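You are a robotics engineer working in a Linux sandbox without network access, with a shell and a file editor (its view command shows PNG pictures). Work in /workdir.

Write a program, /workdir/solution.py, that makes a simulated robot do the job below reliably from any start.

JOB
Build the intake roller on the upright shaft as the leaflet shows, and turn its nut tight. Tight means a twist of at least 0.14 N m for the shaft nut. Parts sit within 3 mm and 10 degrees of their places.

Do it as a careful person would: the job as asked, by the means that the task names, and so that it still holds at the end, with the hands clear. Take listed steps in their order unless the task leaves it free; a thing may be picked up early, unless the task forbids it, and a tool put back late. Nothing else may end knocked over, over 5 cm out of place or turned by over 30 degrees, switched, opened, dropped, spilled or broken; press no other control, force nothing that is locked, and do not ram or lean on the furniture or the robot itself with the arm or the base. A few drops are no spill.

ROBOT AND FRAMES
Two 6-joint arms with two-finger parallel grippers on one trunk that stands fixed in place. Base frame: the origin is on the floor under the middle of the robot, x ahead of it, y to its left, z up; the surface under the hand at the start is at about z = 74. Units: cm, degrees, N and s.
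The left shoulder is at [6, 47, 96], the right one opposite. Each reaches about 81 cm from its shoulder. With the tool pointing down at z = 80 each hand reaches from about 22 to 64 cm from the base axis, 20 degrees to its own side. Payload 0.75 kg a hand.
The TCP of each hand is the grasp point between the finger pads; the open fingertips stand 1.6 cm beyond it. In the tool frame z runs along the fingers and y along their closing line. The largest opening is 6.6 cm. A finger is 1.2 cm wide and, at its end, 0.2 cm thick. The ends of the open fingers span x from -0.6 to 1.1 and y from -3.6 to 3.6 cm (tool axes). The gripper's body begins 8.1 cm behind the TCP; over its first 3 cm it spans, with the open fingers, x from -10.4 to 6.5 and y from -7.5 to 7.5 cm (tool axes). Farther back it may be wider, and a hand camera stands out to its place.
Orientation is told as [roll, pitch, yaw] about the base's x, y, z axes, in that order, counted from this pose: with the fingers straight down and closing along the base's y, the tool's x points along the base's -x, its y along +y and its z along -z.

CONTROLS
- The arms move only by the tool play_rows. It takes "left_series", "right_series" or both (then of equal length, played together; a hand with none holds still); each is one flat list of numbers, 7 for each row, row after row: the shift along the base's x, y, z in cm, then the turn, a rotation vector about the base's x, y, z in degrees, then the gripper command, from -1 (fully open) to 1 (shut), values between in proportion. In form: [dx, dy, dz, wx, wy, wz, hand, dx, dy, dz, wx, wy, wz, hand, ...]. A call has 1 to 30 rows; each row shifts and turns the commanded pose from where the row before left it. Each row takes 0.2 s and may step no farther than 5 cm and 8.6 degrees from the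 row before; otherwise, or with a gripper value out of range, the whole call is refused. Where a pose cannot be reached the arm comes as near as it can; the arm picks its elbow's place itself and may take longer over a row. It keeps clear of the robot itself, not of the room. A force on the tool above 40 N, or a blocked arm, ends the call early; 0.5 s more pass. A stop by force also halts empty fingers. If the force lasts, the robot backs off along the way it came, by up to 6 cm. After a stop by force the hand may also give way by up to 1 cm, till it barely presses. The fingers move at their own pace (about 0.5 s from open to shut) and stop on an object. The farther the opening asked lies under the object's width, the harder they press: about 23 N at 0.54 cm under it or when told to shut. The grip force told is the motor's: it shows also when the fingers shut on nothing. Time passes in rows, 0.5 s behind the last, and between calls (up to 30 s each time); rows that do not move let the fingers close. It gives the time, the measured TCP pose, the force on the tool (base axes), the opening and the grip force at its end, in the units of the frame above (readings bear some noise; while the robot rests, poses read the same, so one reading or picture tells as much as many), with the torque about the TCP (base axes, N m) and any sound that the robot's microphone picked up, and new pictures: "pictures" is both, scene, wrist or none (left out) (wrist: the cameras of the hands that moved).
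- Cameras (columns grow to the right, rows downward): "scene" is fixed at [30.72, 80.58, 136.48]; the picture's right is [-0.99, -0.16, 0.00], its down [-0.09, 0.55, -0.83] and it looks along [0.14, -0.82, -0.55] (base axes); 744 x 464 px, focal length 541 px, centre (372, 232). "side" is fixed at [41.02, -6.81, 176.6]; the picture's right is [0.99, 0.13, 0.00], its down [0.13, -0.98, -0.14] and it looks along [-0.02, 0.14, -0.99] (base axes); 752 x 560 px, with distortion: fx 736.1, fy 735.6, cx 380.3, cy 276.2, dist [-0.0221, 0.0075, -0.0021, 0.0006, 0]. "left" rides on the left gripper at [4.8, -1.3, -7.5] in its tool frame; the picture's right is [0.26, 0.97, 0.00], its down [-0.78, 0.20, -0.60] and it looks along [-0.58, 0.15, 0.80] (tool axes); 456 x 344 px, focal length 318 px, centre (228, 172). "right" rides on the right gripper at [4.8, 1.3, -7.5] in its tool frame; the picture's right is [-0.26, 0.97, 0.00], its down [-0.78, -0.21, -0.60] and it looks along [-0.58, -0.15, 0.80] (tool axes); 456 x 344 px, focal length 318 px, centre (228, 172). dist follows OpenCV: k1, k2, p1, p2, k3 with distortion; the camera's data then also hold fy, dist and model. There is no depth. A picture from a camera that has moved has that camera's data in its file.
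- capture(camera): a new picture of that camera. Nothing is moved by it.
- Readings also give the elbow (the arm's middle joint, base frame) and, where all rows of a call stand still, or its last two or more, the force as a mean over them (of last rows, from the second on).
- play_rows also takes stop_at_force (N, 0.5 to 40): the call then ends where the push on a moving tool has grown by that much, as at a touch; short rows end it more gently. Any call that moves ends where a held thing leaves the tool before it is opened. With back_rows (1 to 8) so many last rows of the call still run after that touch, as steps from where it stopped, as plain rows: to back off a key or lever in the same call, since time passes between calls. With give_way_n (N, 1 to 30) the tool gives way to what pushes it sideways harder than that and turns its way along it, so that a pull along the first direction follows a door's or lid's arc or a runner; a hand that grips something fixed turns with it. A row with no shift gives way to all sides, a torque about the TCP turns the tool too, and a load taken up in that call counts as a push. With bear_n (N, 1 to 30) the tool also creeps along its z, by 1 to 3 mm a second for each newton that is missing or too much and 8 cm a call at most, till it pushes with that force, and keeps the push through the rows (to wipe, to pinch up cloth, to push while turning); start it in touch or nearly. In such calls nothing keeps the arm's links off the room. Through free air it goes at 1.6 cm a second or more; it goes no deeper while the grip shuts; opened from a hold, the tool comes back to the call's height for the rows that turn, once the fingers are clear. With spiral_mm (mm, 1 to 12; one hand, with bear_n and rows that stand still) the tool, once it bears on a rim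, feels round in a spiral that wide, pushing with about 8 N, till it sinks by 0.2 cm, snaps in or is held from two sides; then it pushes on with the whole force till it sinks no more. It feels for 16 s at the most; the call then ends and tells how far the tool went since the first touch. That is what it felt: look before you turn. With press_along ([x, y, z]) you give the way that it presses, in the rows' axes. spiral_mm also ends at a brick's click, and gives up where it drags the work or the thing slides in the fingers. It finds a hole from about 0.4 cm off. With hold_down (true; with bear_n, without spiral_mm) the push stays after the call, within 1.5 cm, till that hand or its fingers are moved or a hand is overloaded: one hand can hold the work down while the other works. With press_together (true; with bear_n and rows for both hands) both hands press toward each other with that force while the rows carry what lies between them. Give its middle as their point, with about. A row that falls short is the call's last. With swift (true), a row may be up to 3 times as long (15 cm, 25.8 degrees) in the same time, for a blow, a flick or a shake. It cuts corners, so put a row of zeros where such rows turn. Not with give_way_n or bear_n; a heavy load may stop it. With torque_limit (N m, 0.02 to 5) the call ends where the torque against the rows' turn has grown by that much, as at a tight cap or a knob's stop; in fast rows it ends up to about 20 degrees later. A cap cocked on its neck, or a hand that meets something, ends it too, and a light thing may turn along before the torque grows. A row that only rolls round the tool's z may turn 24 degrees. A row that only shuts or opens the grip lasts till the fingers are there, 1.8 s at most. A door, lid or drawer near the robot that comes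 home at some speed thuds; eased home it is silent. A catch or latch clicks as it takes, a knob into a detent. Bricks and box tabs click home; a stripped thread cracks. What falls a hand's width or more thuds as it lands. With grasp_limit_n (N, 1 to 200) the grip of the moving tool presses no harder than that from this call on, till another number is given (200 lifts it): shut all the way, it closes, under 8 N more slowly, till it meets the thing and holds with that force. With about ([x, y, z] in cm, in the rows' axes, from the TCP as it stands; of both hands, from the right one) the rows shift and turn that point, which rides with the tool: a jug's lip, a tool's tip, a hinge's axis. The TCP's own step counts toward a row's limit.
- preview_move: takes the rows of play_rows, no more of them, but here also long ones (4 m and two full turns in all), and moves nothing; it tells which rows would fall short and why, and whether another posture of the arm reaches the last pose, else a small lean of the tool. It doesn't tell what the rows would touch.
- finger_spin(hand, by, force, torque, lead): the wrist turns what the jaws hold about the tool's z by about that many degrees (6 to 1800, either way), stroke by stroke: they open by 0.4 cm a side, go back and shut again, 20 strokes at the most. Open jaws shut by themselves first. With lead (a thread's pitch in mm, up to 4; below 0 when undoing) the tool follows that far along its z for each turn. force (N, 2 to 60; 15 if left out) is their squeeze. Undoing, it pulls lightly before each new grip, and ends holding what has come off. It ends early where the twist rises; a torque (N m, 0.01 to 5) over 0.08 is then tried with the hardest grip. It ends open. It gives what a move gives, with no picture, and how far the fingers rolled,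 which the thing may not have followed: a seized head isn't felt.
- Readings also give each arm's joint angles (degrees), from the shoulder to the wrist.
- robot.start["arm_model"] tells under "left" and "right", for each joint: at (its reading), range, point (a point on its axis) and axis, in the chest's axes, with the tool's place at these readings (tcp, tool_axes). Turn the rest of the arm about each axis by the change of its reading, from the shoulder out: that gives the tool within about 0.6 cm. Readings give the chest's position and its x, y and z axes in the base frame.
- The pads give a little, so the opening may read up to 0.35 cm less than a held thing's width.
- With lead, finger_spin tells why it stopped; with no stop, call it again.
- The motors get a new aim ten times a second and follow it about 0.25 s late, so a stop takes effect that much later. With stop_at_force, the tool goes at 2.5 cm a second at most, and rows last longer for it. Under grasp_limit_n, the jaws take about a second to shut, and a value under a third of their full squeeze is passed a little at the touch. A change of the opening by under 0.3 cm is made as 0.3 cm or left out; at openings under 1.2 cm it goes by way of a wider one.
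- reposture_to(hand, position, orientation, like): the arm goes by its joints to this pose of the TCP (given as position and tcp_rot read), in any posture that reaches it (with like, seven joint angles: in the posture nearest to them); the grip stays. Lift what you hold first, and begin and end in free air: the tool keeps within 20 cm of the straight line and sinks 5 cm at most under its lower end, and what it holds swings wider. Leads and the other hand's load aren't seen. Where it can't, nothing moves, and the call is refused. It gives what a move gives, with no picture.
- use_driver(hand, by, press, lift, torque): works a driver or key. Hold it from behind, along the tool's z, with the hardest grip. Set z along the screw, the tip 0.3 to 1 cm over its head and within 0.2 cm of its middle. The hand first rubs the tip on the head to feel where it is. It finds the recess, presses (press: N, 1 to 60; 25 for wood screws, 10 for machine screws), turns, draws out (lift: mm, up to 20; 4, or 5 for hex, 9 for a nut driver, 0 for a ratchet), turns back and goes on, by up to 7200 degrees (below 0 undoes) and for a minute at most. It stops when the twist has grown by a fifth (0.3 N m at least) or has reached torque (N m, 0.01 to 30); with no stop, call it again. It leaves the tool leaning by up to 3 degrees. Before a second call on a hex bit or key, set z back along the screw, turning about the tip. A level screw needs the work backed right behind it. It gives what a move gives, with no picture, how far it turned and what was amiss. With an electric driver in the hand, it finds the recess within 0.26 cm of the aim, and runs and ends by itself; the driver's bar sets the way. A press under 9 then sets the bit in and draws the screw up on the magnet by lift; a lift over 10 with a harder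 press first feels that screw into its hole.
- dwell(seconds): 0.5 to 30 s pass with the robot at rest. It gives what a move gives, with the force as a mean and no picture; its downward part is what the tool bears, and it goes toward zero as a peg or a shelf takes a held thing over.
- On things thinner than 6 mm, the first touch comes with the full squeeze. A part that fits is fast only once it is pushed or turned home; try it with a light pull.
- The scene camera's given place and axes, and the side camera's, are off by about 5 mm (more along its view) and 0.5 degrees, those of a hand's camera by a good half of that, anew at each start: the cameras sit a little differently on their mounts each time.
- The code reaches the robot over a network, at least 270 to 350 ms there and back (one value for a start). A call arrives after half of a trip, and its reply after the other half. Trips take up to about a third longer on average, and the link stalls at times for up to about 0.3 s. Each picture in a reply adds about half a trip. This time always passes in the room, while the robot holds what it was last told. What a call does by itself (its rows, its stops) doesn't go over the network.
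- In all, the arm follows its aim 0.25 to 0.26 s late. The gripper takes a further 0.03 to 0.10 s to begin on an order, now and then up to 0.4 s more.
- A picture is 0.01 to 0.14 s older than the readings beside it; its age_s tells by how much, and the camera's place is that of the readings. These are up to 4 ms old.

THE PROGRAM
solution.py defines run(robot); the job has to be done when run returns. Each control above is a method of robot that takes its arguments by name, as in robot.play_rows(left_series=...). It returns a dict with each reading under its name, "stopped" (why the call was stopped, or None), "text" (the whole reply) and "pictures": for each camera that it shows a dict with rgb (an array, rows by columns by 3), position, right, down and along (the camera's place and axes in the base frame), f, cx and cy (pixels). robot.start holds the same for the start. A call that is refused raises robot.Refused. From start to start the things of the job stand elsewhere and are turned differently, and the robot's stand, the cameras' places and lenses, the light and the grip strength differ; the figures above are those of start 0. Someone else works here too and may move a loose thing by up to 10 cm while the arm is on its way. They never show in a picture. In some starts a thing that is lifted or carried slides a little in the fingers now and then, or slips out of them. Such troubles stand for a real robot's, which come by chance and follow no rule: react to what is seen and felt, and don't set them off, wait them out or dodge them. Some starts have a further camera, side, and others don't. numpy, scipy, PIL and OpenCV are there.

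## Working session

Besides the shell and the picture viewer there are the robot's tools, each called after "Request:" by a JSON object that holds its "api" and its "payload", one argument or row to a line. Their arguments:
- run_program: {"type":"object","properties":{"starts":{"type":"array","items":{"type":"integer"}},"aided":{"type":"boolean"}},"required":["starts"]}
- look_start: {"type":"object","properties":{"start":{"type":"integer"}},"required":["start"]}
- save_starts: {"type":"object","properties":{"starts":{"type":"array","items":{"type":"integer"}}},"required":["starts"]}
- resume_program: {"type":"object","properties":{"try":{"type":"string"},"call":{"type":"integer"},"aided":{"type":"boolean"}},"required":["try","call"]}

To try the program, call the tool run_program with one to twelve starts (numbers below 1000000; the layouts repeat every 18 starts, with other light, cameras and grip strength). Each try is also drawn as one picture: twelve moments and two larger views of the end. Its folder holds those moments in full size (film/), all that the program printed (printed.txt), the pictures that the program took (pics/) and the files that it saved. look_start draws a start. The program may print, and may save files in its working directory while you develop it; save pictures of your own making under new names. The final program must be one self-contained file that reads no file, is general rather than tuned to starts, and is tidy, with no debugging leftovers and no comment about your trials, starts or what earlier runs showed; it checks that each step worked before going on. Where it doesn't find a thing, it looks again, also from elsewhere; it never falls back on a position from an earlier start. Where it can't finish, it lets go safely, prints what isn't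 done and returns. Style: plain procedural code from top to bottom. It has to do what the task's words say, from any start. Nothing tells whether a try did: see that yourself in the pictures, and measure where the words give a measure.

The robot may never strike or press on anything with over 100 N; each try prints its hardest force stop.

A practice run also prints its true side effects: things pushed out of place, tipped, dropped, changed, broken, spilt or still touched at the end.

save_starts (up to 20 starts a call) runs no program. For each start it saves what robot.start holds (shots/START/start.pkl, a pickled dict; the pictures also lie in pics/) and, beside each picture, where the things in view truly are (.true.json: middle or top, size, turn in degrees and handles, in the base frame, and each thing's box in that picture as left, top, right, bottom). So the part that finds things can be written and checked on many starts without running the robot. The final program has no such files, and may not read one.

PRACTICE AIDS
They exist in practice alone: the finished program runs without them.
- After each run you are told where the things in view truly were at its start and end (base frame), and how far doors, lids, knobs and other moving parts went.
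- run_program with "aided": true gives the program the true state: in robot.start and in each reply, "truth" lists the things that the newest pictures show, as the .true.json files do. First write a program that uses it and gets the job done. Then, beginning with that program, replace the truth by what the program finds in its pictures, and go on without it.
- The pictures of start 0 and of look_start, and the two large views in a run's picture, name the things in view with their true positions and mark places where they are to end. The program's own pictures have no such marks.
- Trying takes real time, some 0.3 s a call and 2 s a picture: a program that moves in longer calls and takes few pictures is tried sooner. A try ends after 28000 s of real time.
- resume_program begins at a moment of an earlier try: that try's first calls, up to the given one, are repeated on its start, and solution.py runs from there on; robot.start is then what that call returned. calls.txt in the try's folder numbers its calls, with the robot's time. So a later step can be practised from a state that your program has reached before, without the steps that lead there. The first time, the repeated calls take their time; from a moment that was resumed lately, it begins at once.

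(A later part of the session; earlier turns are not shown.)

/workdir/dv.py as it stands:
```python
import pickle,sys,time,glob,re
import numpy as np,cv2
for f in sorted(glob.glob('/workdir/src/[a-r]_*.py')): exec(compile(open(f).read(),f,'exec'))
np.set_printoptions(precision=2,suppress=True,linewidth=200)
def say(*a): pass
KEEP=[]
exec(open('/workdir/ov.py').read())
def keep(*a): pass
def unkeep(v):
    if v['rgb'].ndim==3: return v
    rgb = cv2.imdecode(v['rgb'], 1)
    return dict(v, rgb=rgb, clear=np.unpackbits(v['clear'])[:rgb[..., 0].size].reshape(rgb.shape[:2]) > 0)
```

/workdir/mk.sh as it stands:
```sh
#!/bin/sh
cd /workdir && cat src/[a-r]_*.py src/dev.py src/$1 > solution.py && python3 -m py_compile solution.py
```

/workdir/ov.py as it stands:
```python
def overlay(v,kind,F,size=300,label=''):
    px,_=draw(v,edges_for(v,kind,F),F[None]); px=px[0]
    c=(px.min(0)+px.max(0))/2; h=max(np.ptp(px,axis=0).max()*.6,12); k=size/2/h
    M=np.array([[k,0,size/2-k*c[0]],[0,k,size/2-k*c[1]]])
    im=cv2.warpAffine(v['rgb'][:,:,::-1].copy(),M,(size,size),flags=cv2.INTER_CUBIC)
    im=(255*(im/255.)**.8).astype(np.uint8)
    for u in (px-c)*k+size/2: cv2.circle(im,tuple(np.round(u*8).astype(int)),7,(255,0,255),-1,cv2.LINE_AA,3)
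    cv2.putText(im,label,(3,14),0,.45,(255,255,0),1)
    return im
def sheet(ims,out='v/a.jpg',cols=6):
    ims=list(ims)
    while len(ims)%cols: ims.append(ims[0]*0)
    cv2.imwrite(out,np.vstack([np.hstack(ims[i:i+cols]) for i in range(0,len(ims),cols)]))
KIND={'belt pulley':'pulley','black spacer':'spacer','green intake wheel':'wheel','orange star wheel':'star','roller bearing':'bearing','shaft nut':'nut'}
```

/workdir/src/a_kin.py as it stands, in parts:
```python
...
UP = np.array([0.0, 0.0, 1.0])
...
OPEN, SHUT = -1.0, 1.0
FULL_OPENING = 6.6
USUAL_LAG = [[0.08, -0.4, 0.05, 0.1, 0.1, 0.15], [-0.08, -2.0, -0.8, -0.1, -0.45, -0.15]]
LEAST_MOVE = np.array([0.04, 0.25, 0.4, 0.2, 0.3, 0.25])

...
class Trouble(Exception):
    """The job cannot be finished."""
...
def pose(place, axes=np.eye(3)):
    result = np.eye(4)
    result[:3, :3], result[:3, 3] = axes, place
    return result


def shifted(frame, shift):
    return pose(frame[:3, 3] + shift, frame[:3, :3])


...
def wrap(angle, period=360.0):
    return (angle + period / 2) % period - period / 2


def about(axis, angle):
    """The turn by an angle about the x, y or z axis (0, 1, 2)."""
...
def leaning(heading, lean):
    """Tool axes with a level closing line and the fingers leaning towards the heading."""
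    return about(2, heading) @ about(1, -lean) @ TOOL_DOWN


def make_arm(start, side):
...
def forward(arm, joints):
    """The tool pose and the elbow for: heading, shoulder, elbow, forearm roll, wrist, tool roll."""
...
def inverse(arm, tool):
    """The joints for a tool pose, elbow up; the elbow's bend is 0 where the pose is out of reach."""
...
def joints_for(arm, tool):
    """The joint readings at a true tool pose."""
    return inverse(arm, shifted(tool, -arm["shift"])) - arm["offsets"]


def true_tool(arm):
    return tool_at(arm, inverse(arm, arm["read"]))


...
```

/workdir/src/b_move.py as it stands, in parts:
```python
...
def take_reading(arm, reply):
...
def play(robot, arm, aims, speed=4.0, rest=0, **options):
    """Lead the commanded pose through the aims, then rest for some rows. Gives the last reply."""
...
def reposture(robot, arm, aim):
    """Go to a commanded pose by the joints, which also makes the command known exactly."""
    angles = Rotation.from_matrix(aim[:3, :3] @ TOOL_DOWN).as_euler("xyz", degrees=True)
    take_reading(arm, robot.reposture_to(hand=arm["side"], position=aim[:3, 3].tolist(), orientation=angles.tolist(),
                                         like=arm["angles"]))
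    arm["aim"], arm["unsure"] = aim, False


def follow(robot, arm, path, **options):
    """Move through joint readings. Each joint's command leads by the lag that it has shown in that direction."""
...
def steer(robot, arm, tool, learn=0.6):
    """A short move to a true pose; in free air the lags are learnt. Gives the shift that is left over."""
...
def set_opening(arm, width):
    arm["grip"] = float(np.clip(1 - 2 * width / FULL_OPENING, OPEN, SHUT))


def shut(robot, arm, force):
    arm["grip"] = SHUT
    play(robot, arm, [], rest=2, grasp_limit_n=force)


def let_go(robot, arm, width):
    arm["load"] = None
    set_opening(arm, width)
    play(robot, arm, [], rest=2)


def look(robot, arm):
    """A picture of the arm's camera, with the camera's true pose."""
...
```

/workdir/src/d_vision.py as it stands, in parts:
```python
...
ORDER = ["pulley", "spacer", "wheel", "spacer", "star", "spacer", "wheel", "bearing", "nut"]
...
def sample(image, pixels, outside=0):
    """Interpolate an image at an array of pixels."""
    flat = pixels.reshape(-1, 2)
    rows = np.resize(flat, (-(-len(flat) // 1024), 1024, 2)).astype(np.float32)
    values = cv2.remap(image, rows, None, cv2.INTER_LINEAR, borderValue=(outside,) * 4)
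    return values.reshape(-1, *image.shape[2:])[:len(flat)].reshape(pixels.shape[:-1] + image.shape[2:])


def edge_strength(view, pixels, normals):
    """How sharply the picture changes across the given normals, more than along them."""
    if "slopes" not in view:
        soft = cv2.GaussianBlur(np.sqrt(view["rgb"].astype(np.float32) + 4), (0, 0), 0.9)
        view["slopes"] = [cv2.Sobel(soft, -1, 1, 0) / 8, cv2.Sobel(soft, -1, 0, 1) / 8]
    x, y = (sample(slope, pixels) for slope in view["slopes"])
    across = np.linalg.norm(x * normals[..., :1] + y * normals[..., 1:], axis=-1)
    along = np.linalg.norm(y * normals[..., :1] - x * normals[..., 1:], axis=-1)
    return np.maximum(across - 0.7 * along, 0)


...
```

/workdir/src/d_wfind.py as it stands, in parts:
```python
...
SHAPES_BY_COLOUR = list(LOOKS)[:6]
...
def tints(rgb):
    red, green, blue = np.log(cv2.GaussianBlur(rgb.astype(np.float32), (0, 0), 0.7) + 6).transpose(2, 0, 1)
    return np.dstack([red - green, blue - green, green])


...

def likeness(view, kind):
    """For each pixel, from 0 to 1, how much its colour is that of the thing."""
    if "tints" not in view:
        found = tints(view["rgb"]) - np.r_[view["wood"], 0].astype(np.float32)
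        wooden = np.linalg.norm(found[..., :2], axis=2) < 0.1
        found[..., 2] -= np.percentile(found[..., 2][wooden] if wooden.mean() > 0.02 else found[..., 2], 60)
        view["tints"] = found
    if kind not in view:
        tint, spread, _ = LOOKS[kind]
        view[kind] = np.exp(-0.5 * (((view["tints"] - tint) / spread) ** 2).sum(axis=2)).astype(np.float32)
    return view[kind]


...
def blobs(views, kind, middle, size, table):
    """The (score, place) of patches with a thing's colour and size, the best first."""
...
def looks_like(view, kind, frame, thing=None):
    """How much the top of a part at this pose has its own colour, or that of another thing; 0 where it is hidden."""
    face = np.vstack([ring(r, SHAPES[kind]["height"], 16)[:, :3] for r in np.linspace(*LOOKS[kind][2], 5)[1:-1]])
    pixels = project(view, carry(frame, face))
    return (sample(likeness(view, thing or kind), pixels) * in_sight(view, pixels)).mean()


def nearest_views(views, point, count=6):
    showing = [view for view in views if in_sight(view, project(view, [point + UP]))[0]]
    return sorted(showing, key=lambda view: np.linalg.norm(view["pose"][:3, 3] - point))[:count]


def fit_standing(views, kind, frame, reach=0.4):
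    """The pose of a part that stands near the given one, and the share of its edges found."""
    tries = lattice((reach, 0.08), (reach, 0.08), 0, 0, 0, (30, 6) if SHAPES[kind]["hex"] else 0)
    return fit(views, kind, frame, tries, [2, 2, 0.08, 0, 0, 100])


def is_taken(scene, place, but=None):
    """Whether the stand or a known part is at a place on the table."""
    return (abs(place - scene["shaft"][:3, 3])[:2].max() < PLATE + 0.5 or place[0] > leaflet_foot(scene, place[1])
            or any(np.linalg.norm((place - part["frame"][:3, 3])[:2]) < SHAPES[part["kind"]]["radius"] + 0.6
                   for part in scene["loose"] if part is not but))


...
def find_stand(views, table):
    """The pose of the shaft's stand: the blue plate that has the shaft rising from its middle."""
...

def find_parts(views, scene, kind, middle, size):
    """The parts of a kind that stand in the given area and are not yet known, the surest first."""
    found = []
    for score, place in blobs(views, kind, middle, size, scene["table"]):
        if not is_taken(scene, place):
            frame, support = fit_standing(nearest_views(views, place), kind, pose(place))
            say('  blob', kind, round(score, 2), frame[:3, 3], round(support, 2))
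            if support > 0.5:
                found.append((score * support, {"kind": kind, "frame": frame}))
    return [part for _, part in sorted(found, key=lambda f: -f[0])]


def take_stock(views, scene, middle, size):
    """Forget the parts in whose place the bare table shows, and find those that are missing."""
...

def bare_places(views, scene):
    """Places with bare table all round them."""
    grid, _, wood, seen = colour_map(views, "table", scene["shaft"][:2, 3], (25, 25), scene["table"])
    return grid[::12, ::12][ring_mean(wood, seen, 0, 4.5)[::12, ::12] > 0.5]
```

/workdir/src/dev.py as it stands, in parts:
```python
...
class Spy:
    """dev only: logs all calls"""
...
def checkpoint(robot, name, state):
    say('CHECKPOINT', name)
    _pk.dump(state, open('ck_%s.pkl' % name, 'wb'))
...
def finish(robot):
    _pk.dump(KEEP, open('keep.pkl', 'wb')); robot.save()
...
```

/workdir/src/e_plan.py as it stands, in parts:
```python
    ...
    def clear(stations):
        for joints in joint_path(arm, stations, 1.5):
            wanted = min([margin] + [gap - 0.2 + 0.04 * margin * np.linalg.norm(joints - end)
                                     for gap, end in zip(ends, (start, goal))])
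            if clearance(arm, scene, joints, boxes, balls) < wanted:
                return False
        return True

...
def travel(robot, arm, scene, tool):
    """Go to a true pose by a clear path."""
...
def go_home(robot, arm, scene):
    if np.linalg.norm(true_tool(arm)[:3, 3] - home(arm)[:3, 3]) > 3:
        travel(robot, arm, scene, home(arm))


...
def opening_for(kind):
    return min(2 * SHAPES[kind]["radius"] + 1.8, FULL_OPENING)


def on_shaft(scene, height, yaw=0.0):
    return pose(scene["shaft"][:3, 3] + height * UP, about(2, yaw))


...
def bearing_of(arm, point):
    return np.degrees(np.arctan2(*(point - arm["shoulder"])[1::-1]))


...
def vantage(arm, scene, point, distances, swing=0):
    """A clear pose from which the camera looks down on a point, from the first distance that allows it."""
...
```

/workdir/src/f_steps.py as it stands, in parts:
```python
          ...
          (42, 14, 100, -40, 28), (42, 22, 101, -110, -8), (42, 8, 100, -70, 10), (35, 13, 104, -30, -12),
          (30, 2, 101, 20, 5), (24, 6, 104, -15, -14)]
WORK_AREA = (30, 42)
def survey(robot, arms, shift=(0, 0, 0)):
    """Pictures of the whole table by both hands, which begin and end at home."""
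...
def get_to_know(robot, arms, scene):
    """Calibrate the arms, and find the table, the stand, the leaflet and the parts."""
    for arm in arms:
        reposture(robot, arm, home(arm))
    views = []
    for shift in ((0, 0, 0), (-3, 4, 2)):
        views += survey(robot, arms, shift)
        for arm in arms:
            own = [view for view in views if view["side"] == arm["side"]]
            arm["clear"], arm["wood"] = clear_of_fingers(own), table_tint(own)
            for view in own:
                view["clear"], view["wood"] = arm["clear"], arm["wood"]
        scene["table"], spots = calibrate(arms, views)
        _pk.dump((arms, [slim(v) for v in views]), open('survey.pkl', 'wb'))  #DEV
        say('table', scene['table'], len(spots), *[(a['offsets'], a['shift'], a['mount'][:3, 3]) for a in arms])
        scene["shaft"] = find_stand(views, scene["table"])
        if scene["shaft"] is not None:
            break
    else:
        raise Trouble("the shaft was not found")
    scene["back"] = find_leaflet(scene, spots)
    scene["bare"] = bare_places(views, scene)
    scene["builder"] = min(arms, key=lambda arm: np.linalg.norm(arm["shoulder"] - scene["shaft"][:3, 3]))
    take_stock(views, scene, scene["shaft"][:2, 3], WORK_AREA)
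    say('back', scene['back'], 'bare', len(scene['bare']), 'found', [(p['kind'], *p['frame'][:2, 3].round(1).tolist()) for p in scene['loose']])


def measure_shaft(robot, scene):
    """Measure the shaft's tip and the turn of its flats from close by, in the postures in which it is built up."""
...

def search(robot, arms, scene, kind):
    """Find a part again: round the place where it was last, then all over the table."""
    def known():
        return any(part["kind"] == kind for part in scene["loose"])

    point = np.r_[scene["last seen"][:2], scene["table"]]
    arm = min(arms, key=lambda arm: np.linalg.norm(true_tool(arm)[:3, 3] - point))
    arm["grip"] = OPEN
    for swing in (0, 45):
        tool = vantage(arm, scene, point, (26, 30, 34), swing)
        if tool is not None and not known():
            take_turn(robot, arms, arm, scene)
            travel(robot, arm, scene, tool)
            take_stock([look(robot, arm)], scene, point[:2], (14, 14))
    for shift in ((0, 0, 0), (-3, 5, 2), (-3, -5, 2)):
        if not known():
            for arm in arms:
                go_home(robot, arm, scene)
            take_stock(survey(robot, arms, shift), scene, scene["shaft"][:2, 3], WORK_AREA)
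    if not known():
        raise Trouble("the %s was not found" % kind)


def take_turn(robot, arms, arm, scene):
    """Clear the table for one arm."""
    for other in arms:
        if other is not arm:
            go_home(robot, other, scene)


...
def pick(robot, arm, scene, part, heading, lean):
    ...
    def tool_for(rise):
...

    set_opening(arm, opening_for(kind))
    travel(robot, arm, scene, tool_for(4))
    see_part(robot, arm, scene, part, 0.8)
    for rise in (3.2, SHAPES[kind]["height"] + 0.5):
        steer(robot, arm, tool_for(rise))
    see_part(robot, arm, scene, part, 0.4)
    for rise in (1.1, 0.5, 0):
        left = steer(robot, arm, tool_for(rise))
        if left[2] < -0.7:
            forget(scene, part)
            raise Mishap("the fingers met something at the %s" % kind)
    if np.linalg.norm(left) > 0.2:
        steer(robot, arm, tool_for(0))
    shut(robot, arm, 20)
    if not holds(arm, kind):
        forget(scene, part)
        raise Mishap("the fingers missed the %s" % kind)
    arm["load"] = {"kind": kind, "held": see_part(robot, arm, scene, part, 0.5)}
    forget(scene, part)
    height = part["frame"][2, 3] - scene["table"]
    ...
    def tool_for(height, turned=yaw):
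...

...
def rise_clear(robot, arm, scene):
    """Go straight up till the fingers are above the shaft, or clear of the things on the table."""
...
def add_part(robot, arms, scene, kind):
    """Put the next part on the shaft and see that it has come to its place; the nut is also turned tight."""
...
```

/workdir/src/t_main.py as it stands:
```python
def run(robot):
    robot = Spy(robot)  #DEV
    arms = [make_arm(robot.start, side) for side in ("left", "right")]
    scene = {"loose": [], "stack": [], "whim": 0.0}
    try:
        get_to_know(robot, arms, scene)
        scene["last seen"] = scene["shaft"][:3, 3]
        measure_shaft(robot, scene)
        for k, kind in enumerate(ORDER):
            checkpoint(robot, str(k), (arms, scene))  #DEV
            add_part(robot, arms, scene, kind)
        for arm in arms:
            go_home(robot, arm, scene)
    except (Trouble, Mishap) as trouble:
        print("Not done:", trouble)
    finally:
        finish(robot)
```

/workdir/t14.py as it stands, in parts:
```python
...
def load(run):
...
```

View /workdir/v/a.jpg

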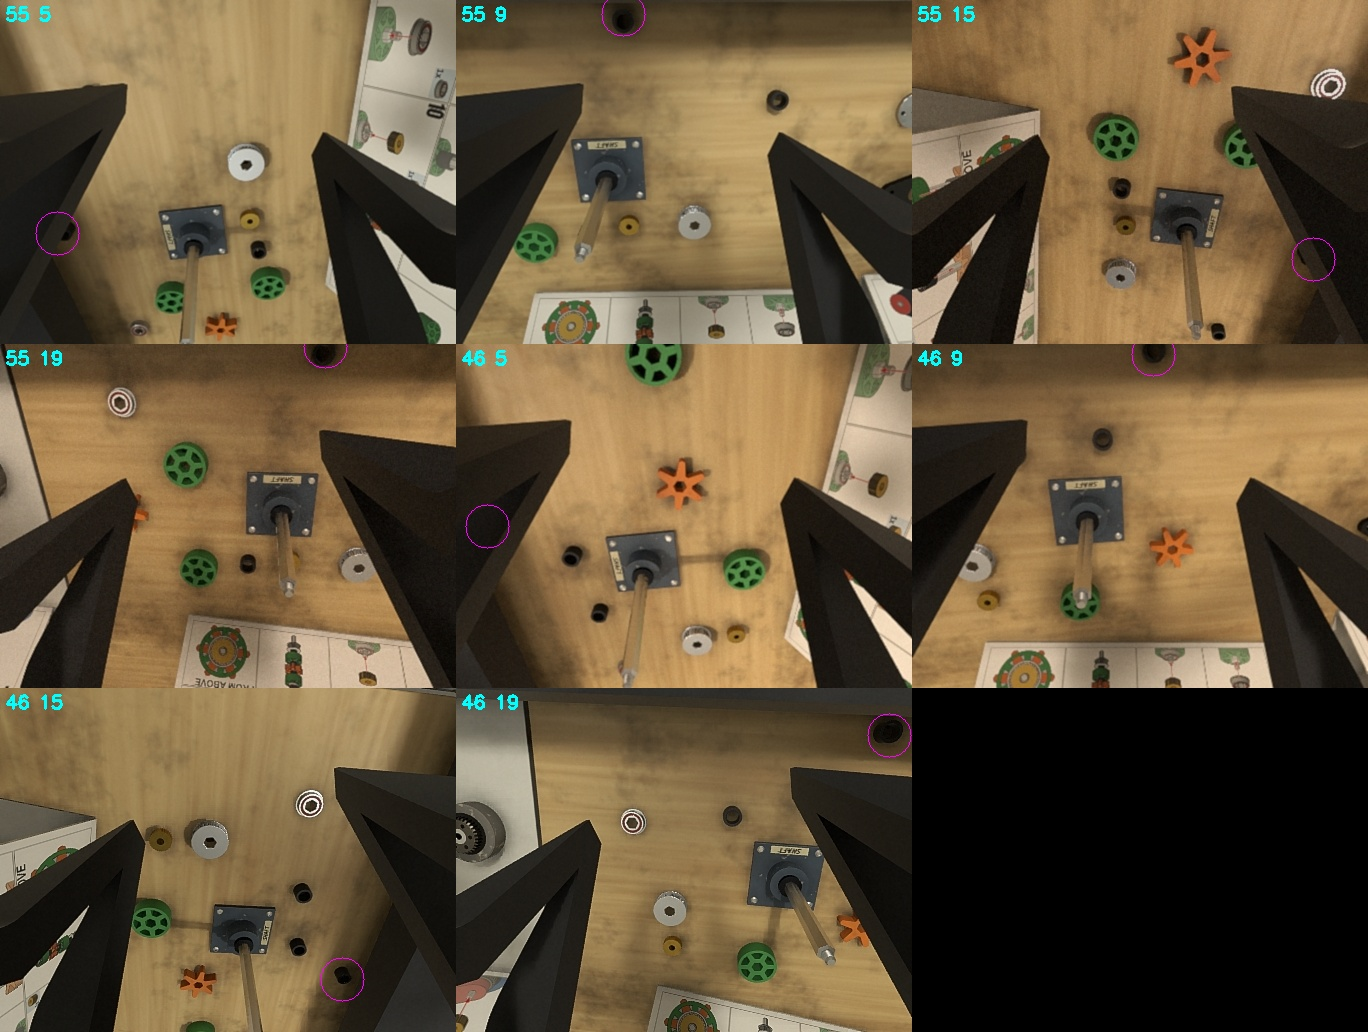

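```bash
cd /workdir && python3 - <<'E'
p='src/d_wfind.py'
s=open(p).read()
old=s[s.index("def likeness"):s.index("    if kind not in view:")]
new='''def table_light(view, found):
    """The brightness of the bare table round each pixel, so that things in a shadow are known too."""
    soft = cv2.GaussianBlur(found, (0, 0), 2)
    wooden = np.linalg.norm(soft[..., :2], axis=2) < 0.14
    usual = np.percentile(soft[..., 2][wooden] if wooden.mean() > 0.02 else soft[..., 2], 60)
    window = np.ones((2 * int(2.2 * view["f"] / max(view["pose"][2, 3] - 74, 12)) + 1,) * 2, np.uint8)
    light = cv2.morphologyEx(np.where(wooden, soft[..., 2], np.float32(-9)), cv2.MORPH_CLOSE, window)
    return np.where(light > usual - 1.6, np.minimum(light, usual), usual)


def likeness(view, kind):
    """For each pixel, from 0 to 1, how much its colour is that of the thing."""
    if "tints" not in view:
        view["tints"] = tints(view["rgb"]) - np.r_[view["wood"], 0].astype(np.float32)
        view["tints"][..., 2] -= table_light(view, view["tints"])
'''
s=s.replace(old,new)
open(p,'w').write(s)
E
cat t14.py; cat > t18.py <<'E'
exec(open('dv.py').read())
ims=[]
for s,idx in ((55,(9,19)),(46,(9,15,19))):
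    arms,views=pickle.load(open('runs/022_start%d/survey.pkl'%s,'rb'))
    for i in idx:
        v=views[i]; f=tints(v['rgb'])-np.r_[v['wood'],0].astype(np.float32)
        L=table_light(v,f)
        g=lambda a: cv2.cvtColor(np.clip(a*255,0,255).astype(np.uint8),cv2.COLOR_GRAY2BGR)
        ims+= [cv2.resize(x,None,fx=.66,fy=.66) for x in (v['rgb'][:,:,::-1],g(np.exp(L)/200),g(likeness(v,'spacer')),g(likeness(v,'table')))]
sheet(ims,cols=4)
E
python3 t18.py
```

```text
exec(open('dv.py').read())
say=print
def load(run):
    arms,views=pickle.load(open(f'runs/{run}/survey.pkl','rb'))
    for a in arms:
        a['shift']=np.zeros(3); own=[v for v in views if v['side']==a['side']]; a['clear']=clear_of_fingers(own); a['wood']=table_tint(own)
        for v in own: v['clear']=a['clear']; v['wood']=a['wood']
    table,spots=calibrate(arms,views); return arms,views,table,spots
ims=[]
for run in sys.argv[1:]:
    arms,views,table,spots=load(run); t0=time.time()
    F=find_stand(views,table); sc={'table':table,'shaft':F,'loose':[],'stack':[]}; sc['back']=find_leaflet(sc,spots); print(sc['back'],[a['wood'] for a in arms])
    vs=nearest_views(views,F[:3,3]); ims+=[overlay(v,'plate',F) for v in vs]
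    print('plate tint',np.median([np.median(sample(v['tints'],project(v,carry(F,ring(3.,.6)[:,:3]))),0) for v in vs],0))
    for k,n in (('wheel',2),('star',1),('pulley',1),('nut',1),('spacer',3),('bearing',1)):
        sc['loose']+=find_parts(views,sc,k,F[:2,3],(27,48))[:n]
    print(time.time()-t0)
sheet(ims)
```

View /workdir/v/a.jpg

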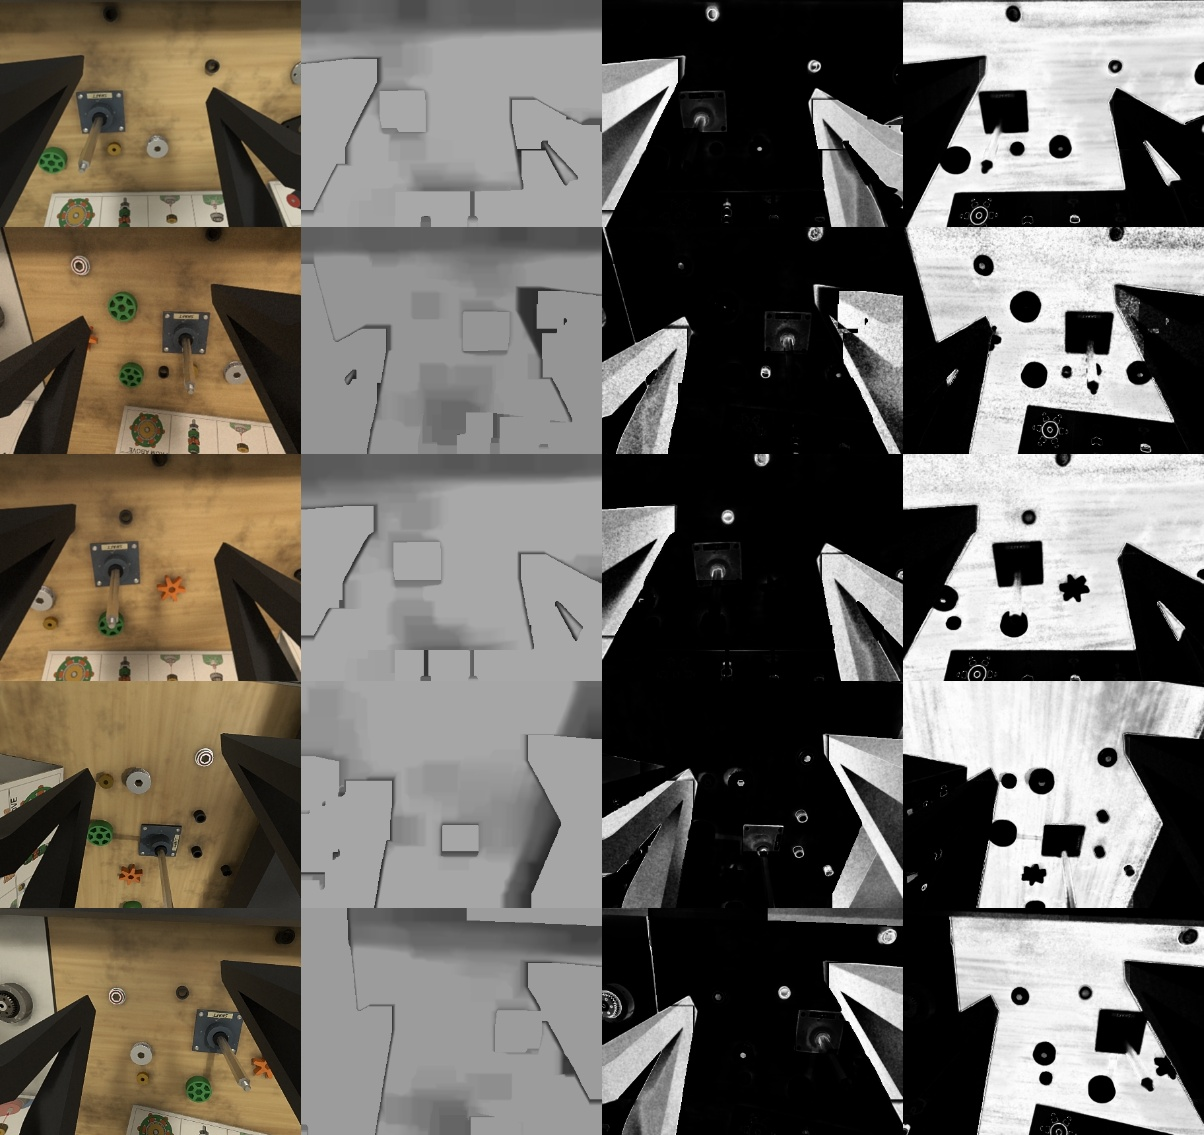

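```bash
cd /workdir && python3 - <<'E'
p='src/d_wfind.py'
s=open(p).read()
old=s[s.index("def table_light"):s.index("    if kind not in view:")]
new='''def study(view):
    """Add to a view its tints and its slopes of brightness, both freed of the shadows that lie on the table."""
    found = tints(view["rgb"]) - np.r_[view["wood"], 0].astype(np.float32)
    soft = cv2.GaussianBlur(found, (0, 0), 2)
    wooden = np.linalg.norm(soft[..., :2], axis=2) < 0.14
    light = np.percentile(soft[..., 2][wooden] if wooden.mean() > 0.02 else soft[..., 2], 60)
    window = np.ones((2 * int(2.2 * view["f"] / max(view["pose"][2, 3] - TABLE, 12)) + 1,) * 2, np.uint8)
    shade = light - cv2.morphologyEx(np.where(wooden, soft[..., 2], np.float32(-9)), cv2.MORPH_CLOSE, window)
    shade = cv2.GaussianBlur(np.where(shade < 1.6, np.maximum(shade, 0), 0).astype(np.float32), (0, 0), 3)
    found[..., 2] += shade - light
    soft = cv2.GaussianBlur(np.sqrt(view["rgb"].astype(np.float32) + 4), (0, 0), 0.9)
    view["tints"] = found
    view["slopes"] = [cv2.Sobel(soft, -1, *way) * np.exp(0.75 * shade)[..., None] / 8 for way in ((1, 0), (0, 1))]


def likeness(view, kind):
    """For each pixel, from 0 to 1, how much its colour is that of the thing."""
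    if "tints" not in view:
        study(view)
'''
s=s.replace(old,new)
open(p,'w').write(s)
p='src/d_vision.py'
s=open(p).read()
old=s[s.index('    if "slopes" not in view:'):s.index('    x, y = (sample(slope')]
s=s.replace(old,'''    if "slopes" not in view:
        study(view)
''')
open(p,'w').write(s)
p='src/a_kin.py'
s=open(p).read()
s=s.replace("FULL_OPENING = 6.6\n","FULL_OPENING = 6.6\nTABLE = 74.0\n")
open(p,'w').write(s)
E
grep -n "74" src/c_calib.py; cat > t19.py <<'E'
exec(open('dv.py').read())
L=[]
def say(*a):
    if a[0]=='  blob': L.append(a)
for run in sys.argv[1:]:
    arms,views=pickle.load(open(f'{run}/survey.pkl','rb'))
    sc=pickle.load(open(f'{run}/ck_0.pkl','rb'))[1]; old=sc['loose']; sc['loose']=[]
    L.clear(); t0=time.time()
    F=find_stand(views,sc['table'])
    take_stock(views,sc,sc['shaft'][:2,3],WORK_AREA)
    got=lambda a: any(p['kind']==a[1] and np.linalg.norm(p['frame'][:3,3]-a[3])<.01 for p in sc['loose'])
    print(run,len(old),len(sc['loose']),'%.0fs'%(time.time()-t0),(F-sc['shaft'])[:2,3],'| real',[(a[1][:2],float('%.2f'%a[2]),float(a[4])) for a in L if got(a) and (a[4]<.8 or a[2]<.5)],'| false',[(a[1][:2],float('%.2f'%a[2]),float(a[4]),a[3][:2].round().tolist()) for a in L if not got(a) and a[4]>.42])
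E
python3 t19.py runs/018_start12 runs/022_start*
```

```text
87:    table = 74.0
runs/018_start12 9 9 4s [0.09 0.06] | real [('sp', 0.52, 0.78), ('sp', 0.5, 0.74), ('sp', 0.48, 0.57)] | false [('sp', 0.33, 0.46, [51.0, 45.0]), ('sp', 0.26, 0.43, [52.0, 48.0])]
runs/022_start0 9 9 5s [0.07 0.03] | real [('sp', 0.54, 0.68), ('sp', 0.52, 0.75), ('sp', 0.46, 0.65)] | false []
runs/022_start41 9 9 4s [ 0.05 -0.02] | real [('sp', 0.52, 0.74), ('sp', 0.5, 0.68), ('sp', 0.43, 0.69)] | false [('pu', 0.6, 0.49, [44.0, 41.0])]
runs/022_start45 9 9 5s [0.03 0.09] | real [('sp', 0.49, 0.82), ('sp', 0.48, 0.78), ('sp', 0.46, 0.9)] | false []
runs/022_start46 8 9 4s [ 0.15 -0.1 ] | real [('sp', 0.52, 0.7), ('sp', 0.46, 0.76), ('sp', 0.36, 0.77), ('be', 0.39, 0.91)] | false [('pu', 0.7, 0.59, [29.0, 41.0])]
runs/022_start52 9 9 5s [0.02 0.05] | real [('wh', 0.47, 0.93), ('sp', 0.54, 0.71), ('sp', 0.53, 0.69), ('sp', 0.5, 0.77)] | false [('pu', 0.59, 0.46, [44.0, 31.0])]
runs/022_start55 8 9 4s [ 0.17 -0.03] | real [('wh', 0.48, 0.86), ('sp', 0.54, 0.7), ('sp', 0.5, 0.63), ('sp', 0.48, 0.61), ('be', 0.32, 0.79)] | false [('pu', 0.64, 0.67, [30.0, 36.0]), ('pu', 0.26, 0.43, [24.0, -20.0])]
```

```bash
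cd /workdir && sed -i 's/^    table = 74.0$/    table = TABLE/' src/c_calib.py && python3 - <<'E'
p='src/d_wfind.py'
s=open(p).read()
a=s.index("def find_parts"); b=s.index("def bare_places")
s=s[:a]+'''def missing(scene, kind):
    return ORDER.count(kind) - [part["kind"] for part in scene["loose"] + scene["stack"]].count(kind)


def find_parts(views, scene, kind, middle, size):
    """The (rating, part) for all in the given area that looks like a part of a kind and is not yet known, best first."""
    found = []
    for score, place in blobs(views, kind, middle, size, scene["table"]):
        strange = any(np.linalg.norm(place - other) < 2 for other in scene["strangers"].get(kind, []))
        if not strange and not is_taken(scene, place):
            frame, support = fit_standing(nearest_views(views, place), kind, pose(place))
            say('  blob', kind, round(score, 2), frame[:3, 3], round(support, 2))
            found.append((score * support * (support > 0.5), {"kind": kind, "frame": frame}))
    return sorted(found, key=lambda f: -f[0])


def take_stock(views, scene, middle, size):
    """Forget the parts in whose place the bare table shows, and find those that are missing.
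    What else looks like a kind of part, when all of them are first found, belongs to other jobs and is noted."""
    scene["loose"] = [part for part in scene["loose"] if np.mean(
        [0] + [looks_like(view, part["kind"], part["frame"], "table")
               for view in nearest_views(views, part["frame"][:3, 3], 3)] * 9) < 0.35]
    for kind in SHAPES_BY_COLOUR:
        count = missing(scene, kind)
        found = find_parts(views, scene, kind, middle, size) if count > 0 else []
        scene["loose"] += [part for rate, part in found[:count] if rate > 0.12]
        if missing(scene, kind) == 0:
            scene["strangers"].setdefault(kind, [part["frame"][:3, 3] for _, part in found[count:]])


'''+s[b:]
open(p,'w').write(s)

p='src/f_steps.py'
s=open(p).read()
s=s.replace("(30, 2, 101, 20, 5), (24, 6, 104, -15, -14)]","(30, 2, 101, 20, 5), (21, 4, 103, -10, -20), (21, 22, 103, 0, -22)]")
a=s.index("def search"); b=s.index("def take_turn")
s=s[:a]+'''def search(robot, arms, scene, kind):
    """Find the missing parts of a kind: round the place where one was last, then, if none is known, all over the table."""
    def known():
        return any(part["kind"] == kind for part in scene["loose"])

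    point = np.r_[scene["last seen"][:2], scene["table"]]
    arm = min(arms, key=lambda arm: np.linalg.norm(true_tool(arm)[:3, 3] - point))
    for swing in (0, 60, -60):
        tool = vantage(arm, scene, point, (27, 31, 35), swing) if missing(scene, kind) > 0 else None
        if tool is not None:
            take_turn(robot, arms, arm, scene)
            travel(robot, arm, scene, tool)
            let_go(robot, arm, FULL_OPENING)
            take_stock([look(robot, arm)], scene, point[:2], (14, 14))
    for shift in ((0, 0, 0), (-2, 5, 2), (3, -5, 0)):
        if not known():
            for arm in arms:
                go_home(robot, arm, scene)
            take_stock(survey(robot, arms, shift), scene, scene["shaft"][:2, 3], WORK_AREA)
    if not known():
        raise Trouble("the %s was not found" % kind)


'''+s[b:]
s=s.replace('''        left = steer(robot, arm, tool_for(rise))
        if left[2] < -0.7:
''','''        left = steer(robot, arm, tool_for(rise))
        if np.linalg.norm(left) > 0.35:
            left = steer(robot, arm, tool_for(rise), learn=0.3)
        if left[2] < -0.7:
''')
s=s.replace("for shift in ((0, 0, 0), (-3, 4, 2)):","for shift in ((0, 0, 0), (-2, 5, 2)):")
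open(p,'w').write(s)
p='src/t_main.py'
s=open(p).read()
s=s.replace('"whim": 0.0}','"strangers": {}, "whim": 0.0}')
open(p,'w').write(s)
E
cat > src/t_x1.py <<'E'


def rel_yaw(robot, arm):
    r = play(robot, arm, [], rest=1, pictures='both')
    y = {t['name']: t['yaw'] for t in r['truth']}
    return wrap(y.get('shaft nut', np.nan) - y.get('roller shaft', np.nan))


def nut_variant(robot, arm, scene, height, lean, mode, angle=15, count=4, dz=0.0, way=1, through=0.65, bend=25):
    axes = leaning(0, lean); c, s = np.cos(np.radians(lean)), np.sin(np.radians(lean))
    tool = pose(through * UP - (0.32 + dz + 1.6 * c + 0.7 * s - through) / c * axes[:, 2], axes)
    yaw = bearing_of(arm, scene['shaft'][:3, 3])
    steps = np.arange(-angle / 2, angle / 2 + .1, 7.5) * way
    if mode == 'roll':
        tools = [on_shaft(scene, height, yaw) @ tool @ pose([0, 0, 0], about(2, k)) for k in steps]
    else:
        tools = [on_shaft(scene, height, yaw - k) @ tool for k in steps]
    path = [joints_for(arm, t) for t in tools]
    say('VARIANT', lean, mode, angle, dz, way, through, 'bend', [round(q[2]) for q in path])
    set_opening(arm, opening_for('nut'))
    rise_clear(robot, arm, scene)
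    travel(robot, arm, scene, shifted(tools[0], 2 * UP))
    for rise in (1.3, 0.6):
        steer(robot, arm, shifted(tools[0], rise * UP))
    for _ in range(count):
        for _ in range(4):
            left = steer(robot, arm, tools[0], learn=0.4)
            if np.linalg.norm(left) < 0.12:
                break
        shut(robot, arm, 40)
        e0 = 10 * (tools[0] - true_tool(arm))[:3, 3] @ tools[0][:3, :3]
        tw = []
        for q in path[1:]:
            if mode == 'roll':
                play(robot, arm, [arm['aim'] @ pose([0, 0, 0], about(2, 7.5 * way))])
            else:
                follow(robot, arm, [q])
            tw.append(arm['twist'])
        say('  left', 10 * left @ tools[0][:3, :3], 'shut', e0, 'end', 10 * (tools[-1] - true_tool(arm))[:3, 3] @ tools[-1][:3, :3], 'twist', np.array(tw), arm['width'], 'rel', rel_yaw(robot, arm))
        let_go(robot, arm, opening_for('nut'))
        follow(robot, arm, path[-2::-1])


def nut_test(robot):
    arms, scene = _pk.load(open('/workdir/runs/022_start41/ck_8.pkl', 'rb'))
    arm = scene['builder']; scene['loose'] = []
    take_reading(arm, robot.start); set_opening(arm, opening_for('nut'))
    take_reading(arm, robot.play_rows(**{arm['side'] + '_series': [0, 0, 2, 0, 0, 0, arm['grip']] * 2}))
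    reposture(robot, arm, forward(arm, inverse(arm, arm["read"]) + arm["lag"].mean(axis=0))[0])
    say('start rel', rel_yaw(robot, arm))
    for v in VARIANTS:
        try:
            nut_variant(robot, arm, scene, 16.38, **v)
        except Mishap as m:
            say('MISHAP', m); let_go(robot, arm, opening_for('nut'))


VARIANTS = [dict(lean=35, mode='vert'), dict(lean=24, mode='vert'), dict(lean=35, mode='roll'), dict(lean=24, mode='roll'),
            dict(lean=24, mode='roll', through=0.85, dz=-0.1), dict(lean=20, mode='roll', through=0.85, dz=-0.1)]


def run(robot):
    robot = Spy(robot)
    try:
        if robot.start['time'] > 100:
            return nut_test(robot)
        arms = [make_arm(robot.start, side) for side in ("left", "right")]
        scene = {"loose": [], "stack": [], "strangers": {}, "whim": 0.0}
        get_to_know(robot, arms, scene)
        scene["last seen"] = scene["shaft"][:3, 3]
        measure_shaft(robot, scene)
        checkpoint(robot, '0', (arms, scene))
        spacers = sorted([p for p in scene['loose'] if p['kind'] == 'spacer'], key=lambda p: p['frame'][0, 3])
        for p in spacers[1:]: p['kind'] = 'bearing'
        ORDER[:] = ['spacer'] + ['bearing'] * 3
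        add_part(robot, arms, scene, 'spacer')
    finally:
        finish(robot)
E
./mk.sh t_x1.py; grep -n "UNDO" runs/022_start41/dbg.txt; sed -n 712,717p runs/022_start41/calls.txt
```

```text
720:UNDO @715 17:30
712 1139.4 s play_rows
713 1141.1 s play_rows
714 1142.7 s play_rows
715 1143.8 s play_rows
716 1146.2 s play_rows
717 1147.5 s play_rows
```

Request:
{"api": "run_program", "payload": {
  "starts": [55,46],
  "aided": true
}}

```text
start 55: the program ran to its end; ended at 177 s after 97 calls; force stops 0; side effects: none; picture: runs/023_start55/film.png
truly, at the start (base frame, cm): belt pulley middle [43.8, 8.4, 74.8], turned -105.0 degrees; black spacer middle [44.6, -5.8, 74.8], turned -60.0 degrees; green intake wheel middle [30.9, -13.4, 75.0], turned 8.0 degrees; black spacer middle [19.2, 1.2, 74.8], turned -105.0 degrees; orange star wheel middle [37.4, -22.0, 74.7], turned -103.0 degrees; black spacer middle [27.7, 18.3, 74.8], turned 122.0 degrees; green intake wheel middle [45.6, -12.5, 75.0], turned 16.0 degrees; roller bearing middle [24.0, -20.6, 74.4], turned 27.0 degrees; shaft nut middle [43.7, -0.2, 74.7], turned -163.0 degrees; roller shaft middle [36.0, -2.0, 83.0], turned -90.0 degrees; roller leaflet middle [65.6, 5.7, 87.3], turned -94.0 degrees; output carrier middle [29.5, 36.0, 75.8], turned -50.0 degrees; worn wheel middle [33.0, -42.0, 75.7], turned -90.0 degrees
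truly, at the end (base frame, cm): belt pulley middle [43.8, 8.4, 74.8], turned -105.0 degrees; black spacer middle [44.6, -5.8, 74.8], turned -60.0 degrees; green intake wheel middle [30.9, -13.4, 75.0], turned 8.0 degrees; black spacer middle [36.0, -2.0, 78.4], turned 133.0 degrees; orange star wheel middle [37.4, -22.0, 74.7], turned -103.0 degrees; black spacer middle [27.7, 18.3, 74.8], turned 122.0 degrees; green intake wheel middle [45.6, -12.5, 75.0], turned 16.0 degrees; roller bearing middle [24.0, -20.6, 74.4], turned 27.0 degrees; shaft nut middle [43.7, -0.2, 74.7], turned -163.0 degrees; roller shaft middle [36.0, -2.0, 83.0], turned -90.0 degrees; cover nut middle [22.0, 40.0, 74.8], turned -90.0 degrees; output carrier middle [29.5, 36.0, 75.8], turned -50.0 degrees; cover nut middle [22.5, 47.0, 74.8], turned -90.0 degrees; output bearing middle [30.0, 44.5, 74.5], turned -90.0 degrees; roller leaflet middle [65.6, 5.7, 87.3], turned -94.0 degrees; planet gear middle [23.0, 53.5, 74.5], turned -90.0 degrees

start 46: the program ran to its end; ended at 198 s after 113 calls; force stops 0; side effects: none; picture: runs/023_start46/film.png
truly, at the start (base frame, cm): belt pulley middle [41.6, -11.0, 74.8], turned -82.0 degrees; black spacer middle [28.8, -4.2, 74.8], turned 167.0 degrees; green intake wheel middle [40.4, 26.2, 75.0], turned -81.0 degrees; black spacer middle [19.0, 10.8, 74.8], turned 156.0 degrees; orange star wheel middle [41.5, 13.2, 74.7], turned -100.0 degrees; black spacer middle [27.4, 5.3, 74.8], turned 116.0 degrees; green intake wheel middle [48.4, 1.0, 75.0], turned 8.0 degrees; roller bearing middle [30.4, -16.2, 74.4], turned -177.0 degrees; shaft nut middle [47.3, -10.6, 74.7], turned 21.0 degrees; roller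 shaft middle [36.0, 3.0, 83.0], turned -90.0 degrees; worn wheel middle [33.0, -37.0, 75.7], turned -90.0 degrees; roller leaflet middle [66.9, 6.9, 87.3], turned -98.0 degrees; output carrier middle [29.5, 41.0, 75.8], turned -50.0 degrees
truly, at the end (base frame, cm): belt pulley middle [41.6, -11.0, 74.8], turned -82.0 degrees; black spacer middle [28.8, -4.2, 74.8], turned 167.0 degrees; green intake wheel middle [40.4, 26.2, 75.0], turned -81.0 degrees; black spacer middle [36.0, 3.0, 78.4], turned -173.0 degrees; orange star wheel middle [41.5, 13.2, 74.7], turned -100.0 degrees; black spacer middle [27.4, 5.3, 74.8], turned 116.0 degrees; green intake wheel middle [48.4, 1.0, 75.0], turned 8.0 degrees; roller bearing middle [30.4, -16.2, 74.4], turned -177.0 degrees; shaft nut middle [47.3, -10.6, 74.7], turned 21.0 degrees; roller shaft middle [36.0, 3.0, 83.0], turned -90.0 degrees; axle nut middle [37.0, -52.0, 82.4], turned -90.0 degrees; worn wheel middle [33.0, -37.0, 75.7], turned -90.0 degrees; red fork leg middle [37.0, -54.2, 81.2], turned -89.0 degrees; new wheel middle [37.0, -52.0, 78.9], turned -90.0 degrees; roller leaflet middle [66.9, 6.9, 87.3], turned -98.0 degrees; output carrier middle [29.5, 41.0, 75.8], turned -50.0 degrees
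Trying again: the spacer is not where it was.
```

Request:
{"api": "resume_program", "payload": {
  "try": "022_start41",
  "call": 715,
  "aided": true
}}

```text
start 41: the program ran to its end; ended at 1446 s after 243 calls; force stops 0; side effects: none; picture: runs/024_start41/film.png
truly, at the start (base frame, cm): belt pulley middle [34.7, -15.0, 74.8], turned 34.0 degrees; black spacer middle [62.0, 24.1, 74.8], turned 152.0 degrees; green intake wheel middle [37.1, 5.5, 75.0], turned 51.0 degrees; black spacer middle [54.6, 25.9, 74.8], turned 93.0 degrees; orange star wheel middle [45.3, -16.9, 74.7], turned -166.0 degrees; black spacer middle [41.8, 17.3, 74.8], turned -156.0 degrees; green intake wheel middle [42.1, 24.7, 75.0], turned 78.0 degrees; roller bearing middle [45.5, 11.1, 74.4], turned -130.0 degrees; shaft nut middle [59.4, -12.2, 74.7], turned 159.0 degrees; roller shaft middle [51.0, 3.0, 83.0], turned -90.0 degrees; worn wheel middle [48.0, -37.0, 75.7], turned -90.0 degrees; output carrier middle [44.5, 41.0, 75.8], turned -50.0 degrees; axle nut middle [52.0, -52.0, 82.4], turned -90.0 degrees; cover nut middle [37.0, 45.0, 74.8], turned -90.0 degrees; new wheel middle [52.0, -52.0, 78.9], turned -90.0 degrees; red fork leg middle [52.0, -54.2, 81.2], turned -89.0 degrees
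truly, at the end (base frame, cm): belt pulley middle [51.0, 3.0, 78.4], turned 24.0 degrees; black spacer middle [51.0, 3.0, 83.7], turned 85.0 degrees; green intake wheel middle [51.0, 3.0, 88.4], turned -35.0 degrees; black spacer middle [51.0, 3.1, 80.1], turned 9.0 degrees; orange star wheel middle [51.0, 3.0, 85.2], turned 144.0 degrees; black spacer middle [51.0, 3.0, 86.6], turned -107.0 degrees; green intake wheel middle [51.0, 3.0, 81.9], turned 144.0 degrees; roller bearing middle [51.0, 3.0, 89.9], turned -93.0 degrees; shaft nut middle [51.0, 3.0, 91.2], turned -51.0 degrees; roller shaft middle [51.0, 3.0, 83.0], turned -92.0 degrees; roller leaflet middle [81.3, 7.4, 87.3], turned -72.0 degrees; worn wheel middle [48.0, -37.0, 75.7], turned -90.0 degrees; axle nut middle [52.0, -52.0, 82.4], turned -90.0 degrees; red fork leg middle [52.0, -54.2, 81.2], turned -89.0 degrees; output carrier middle [44.5, 41.0, 75.8], turned -50.0 degrees; new wheel middle [52.0, -52.0, 78.9], turned -90.0 degrees
```

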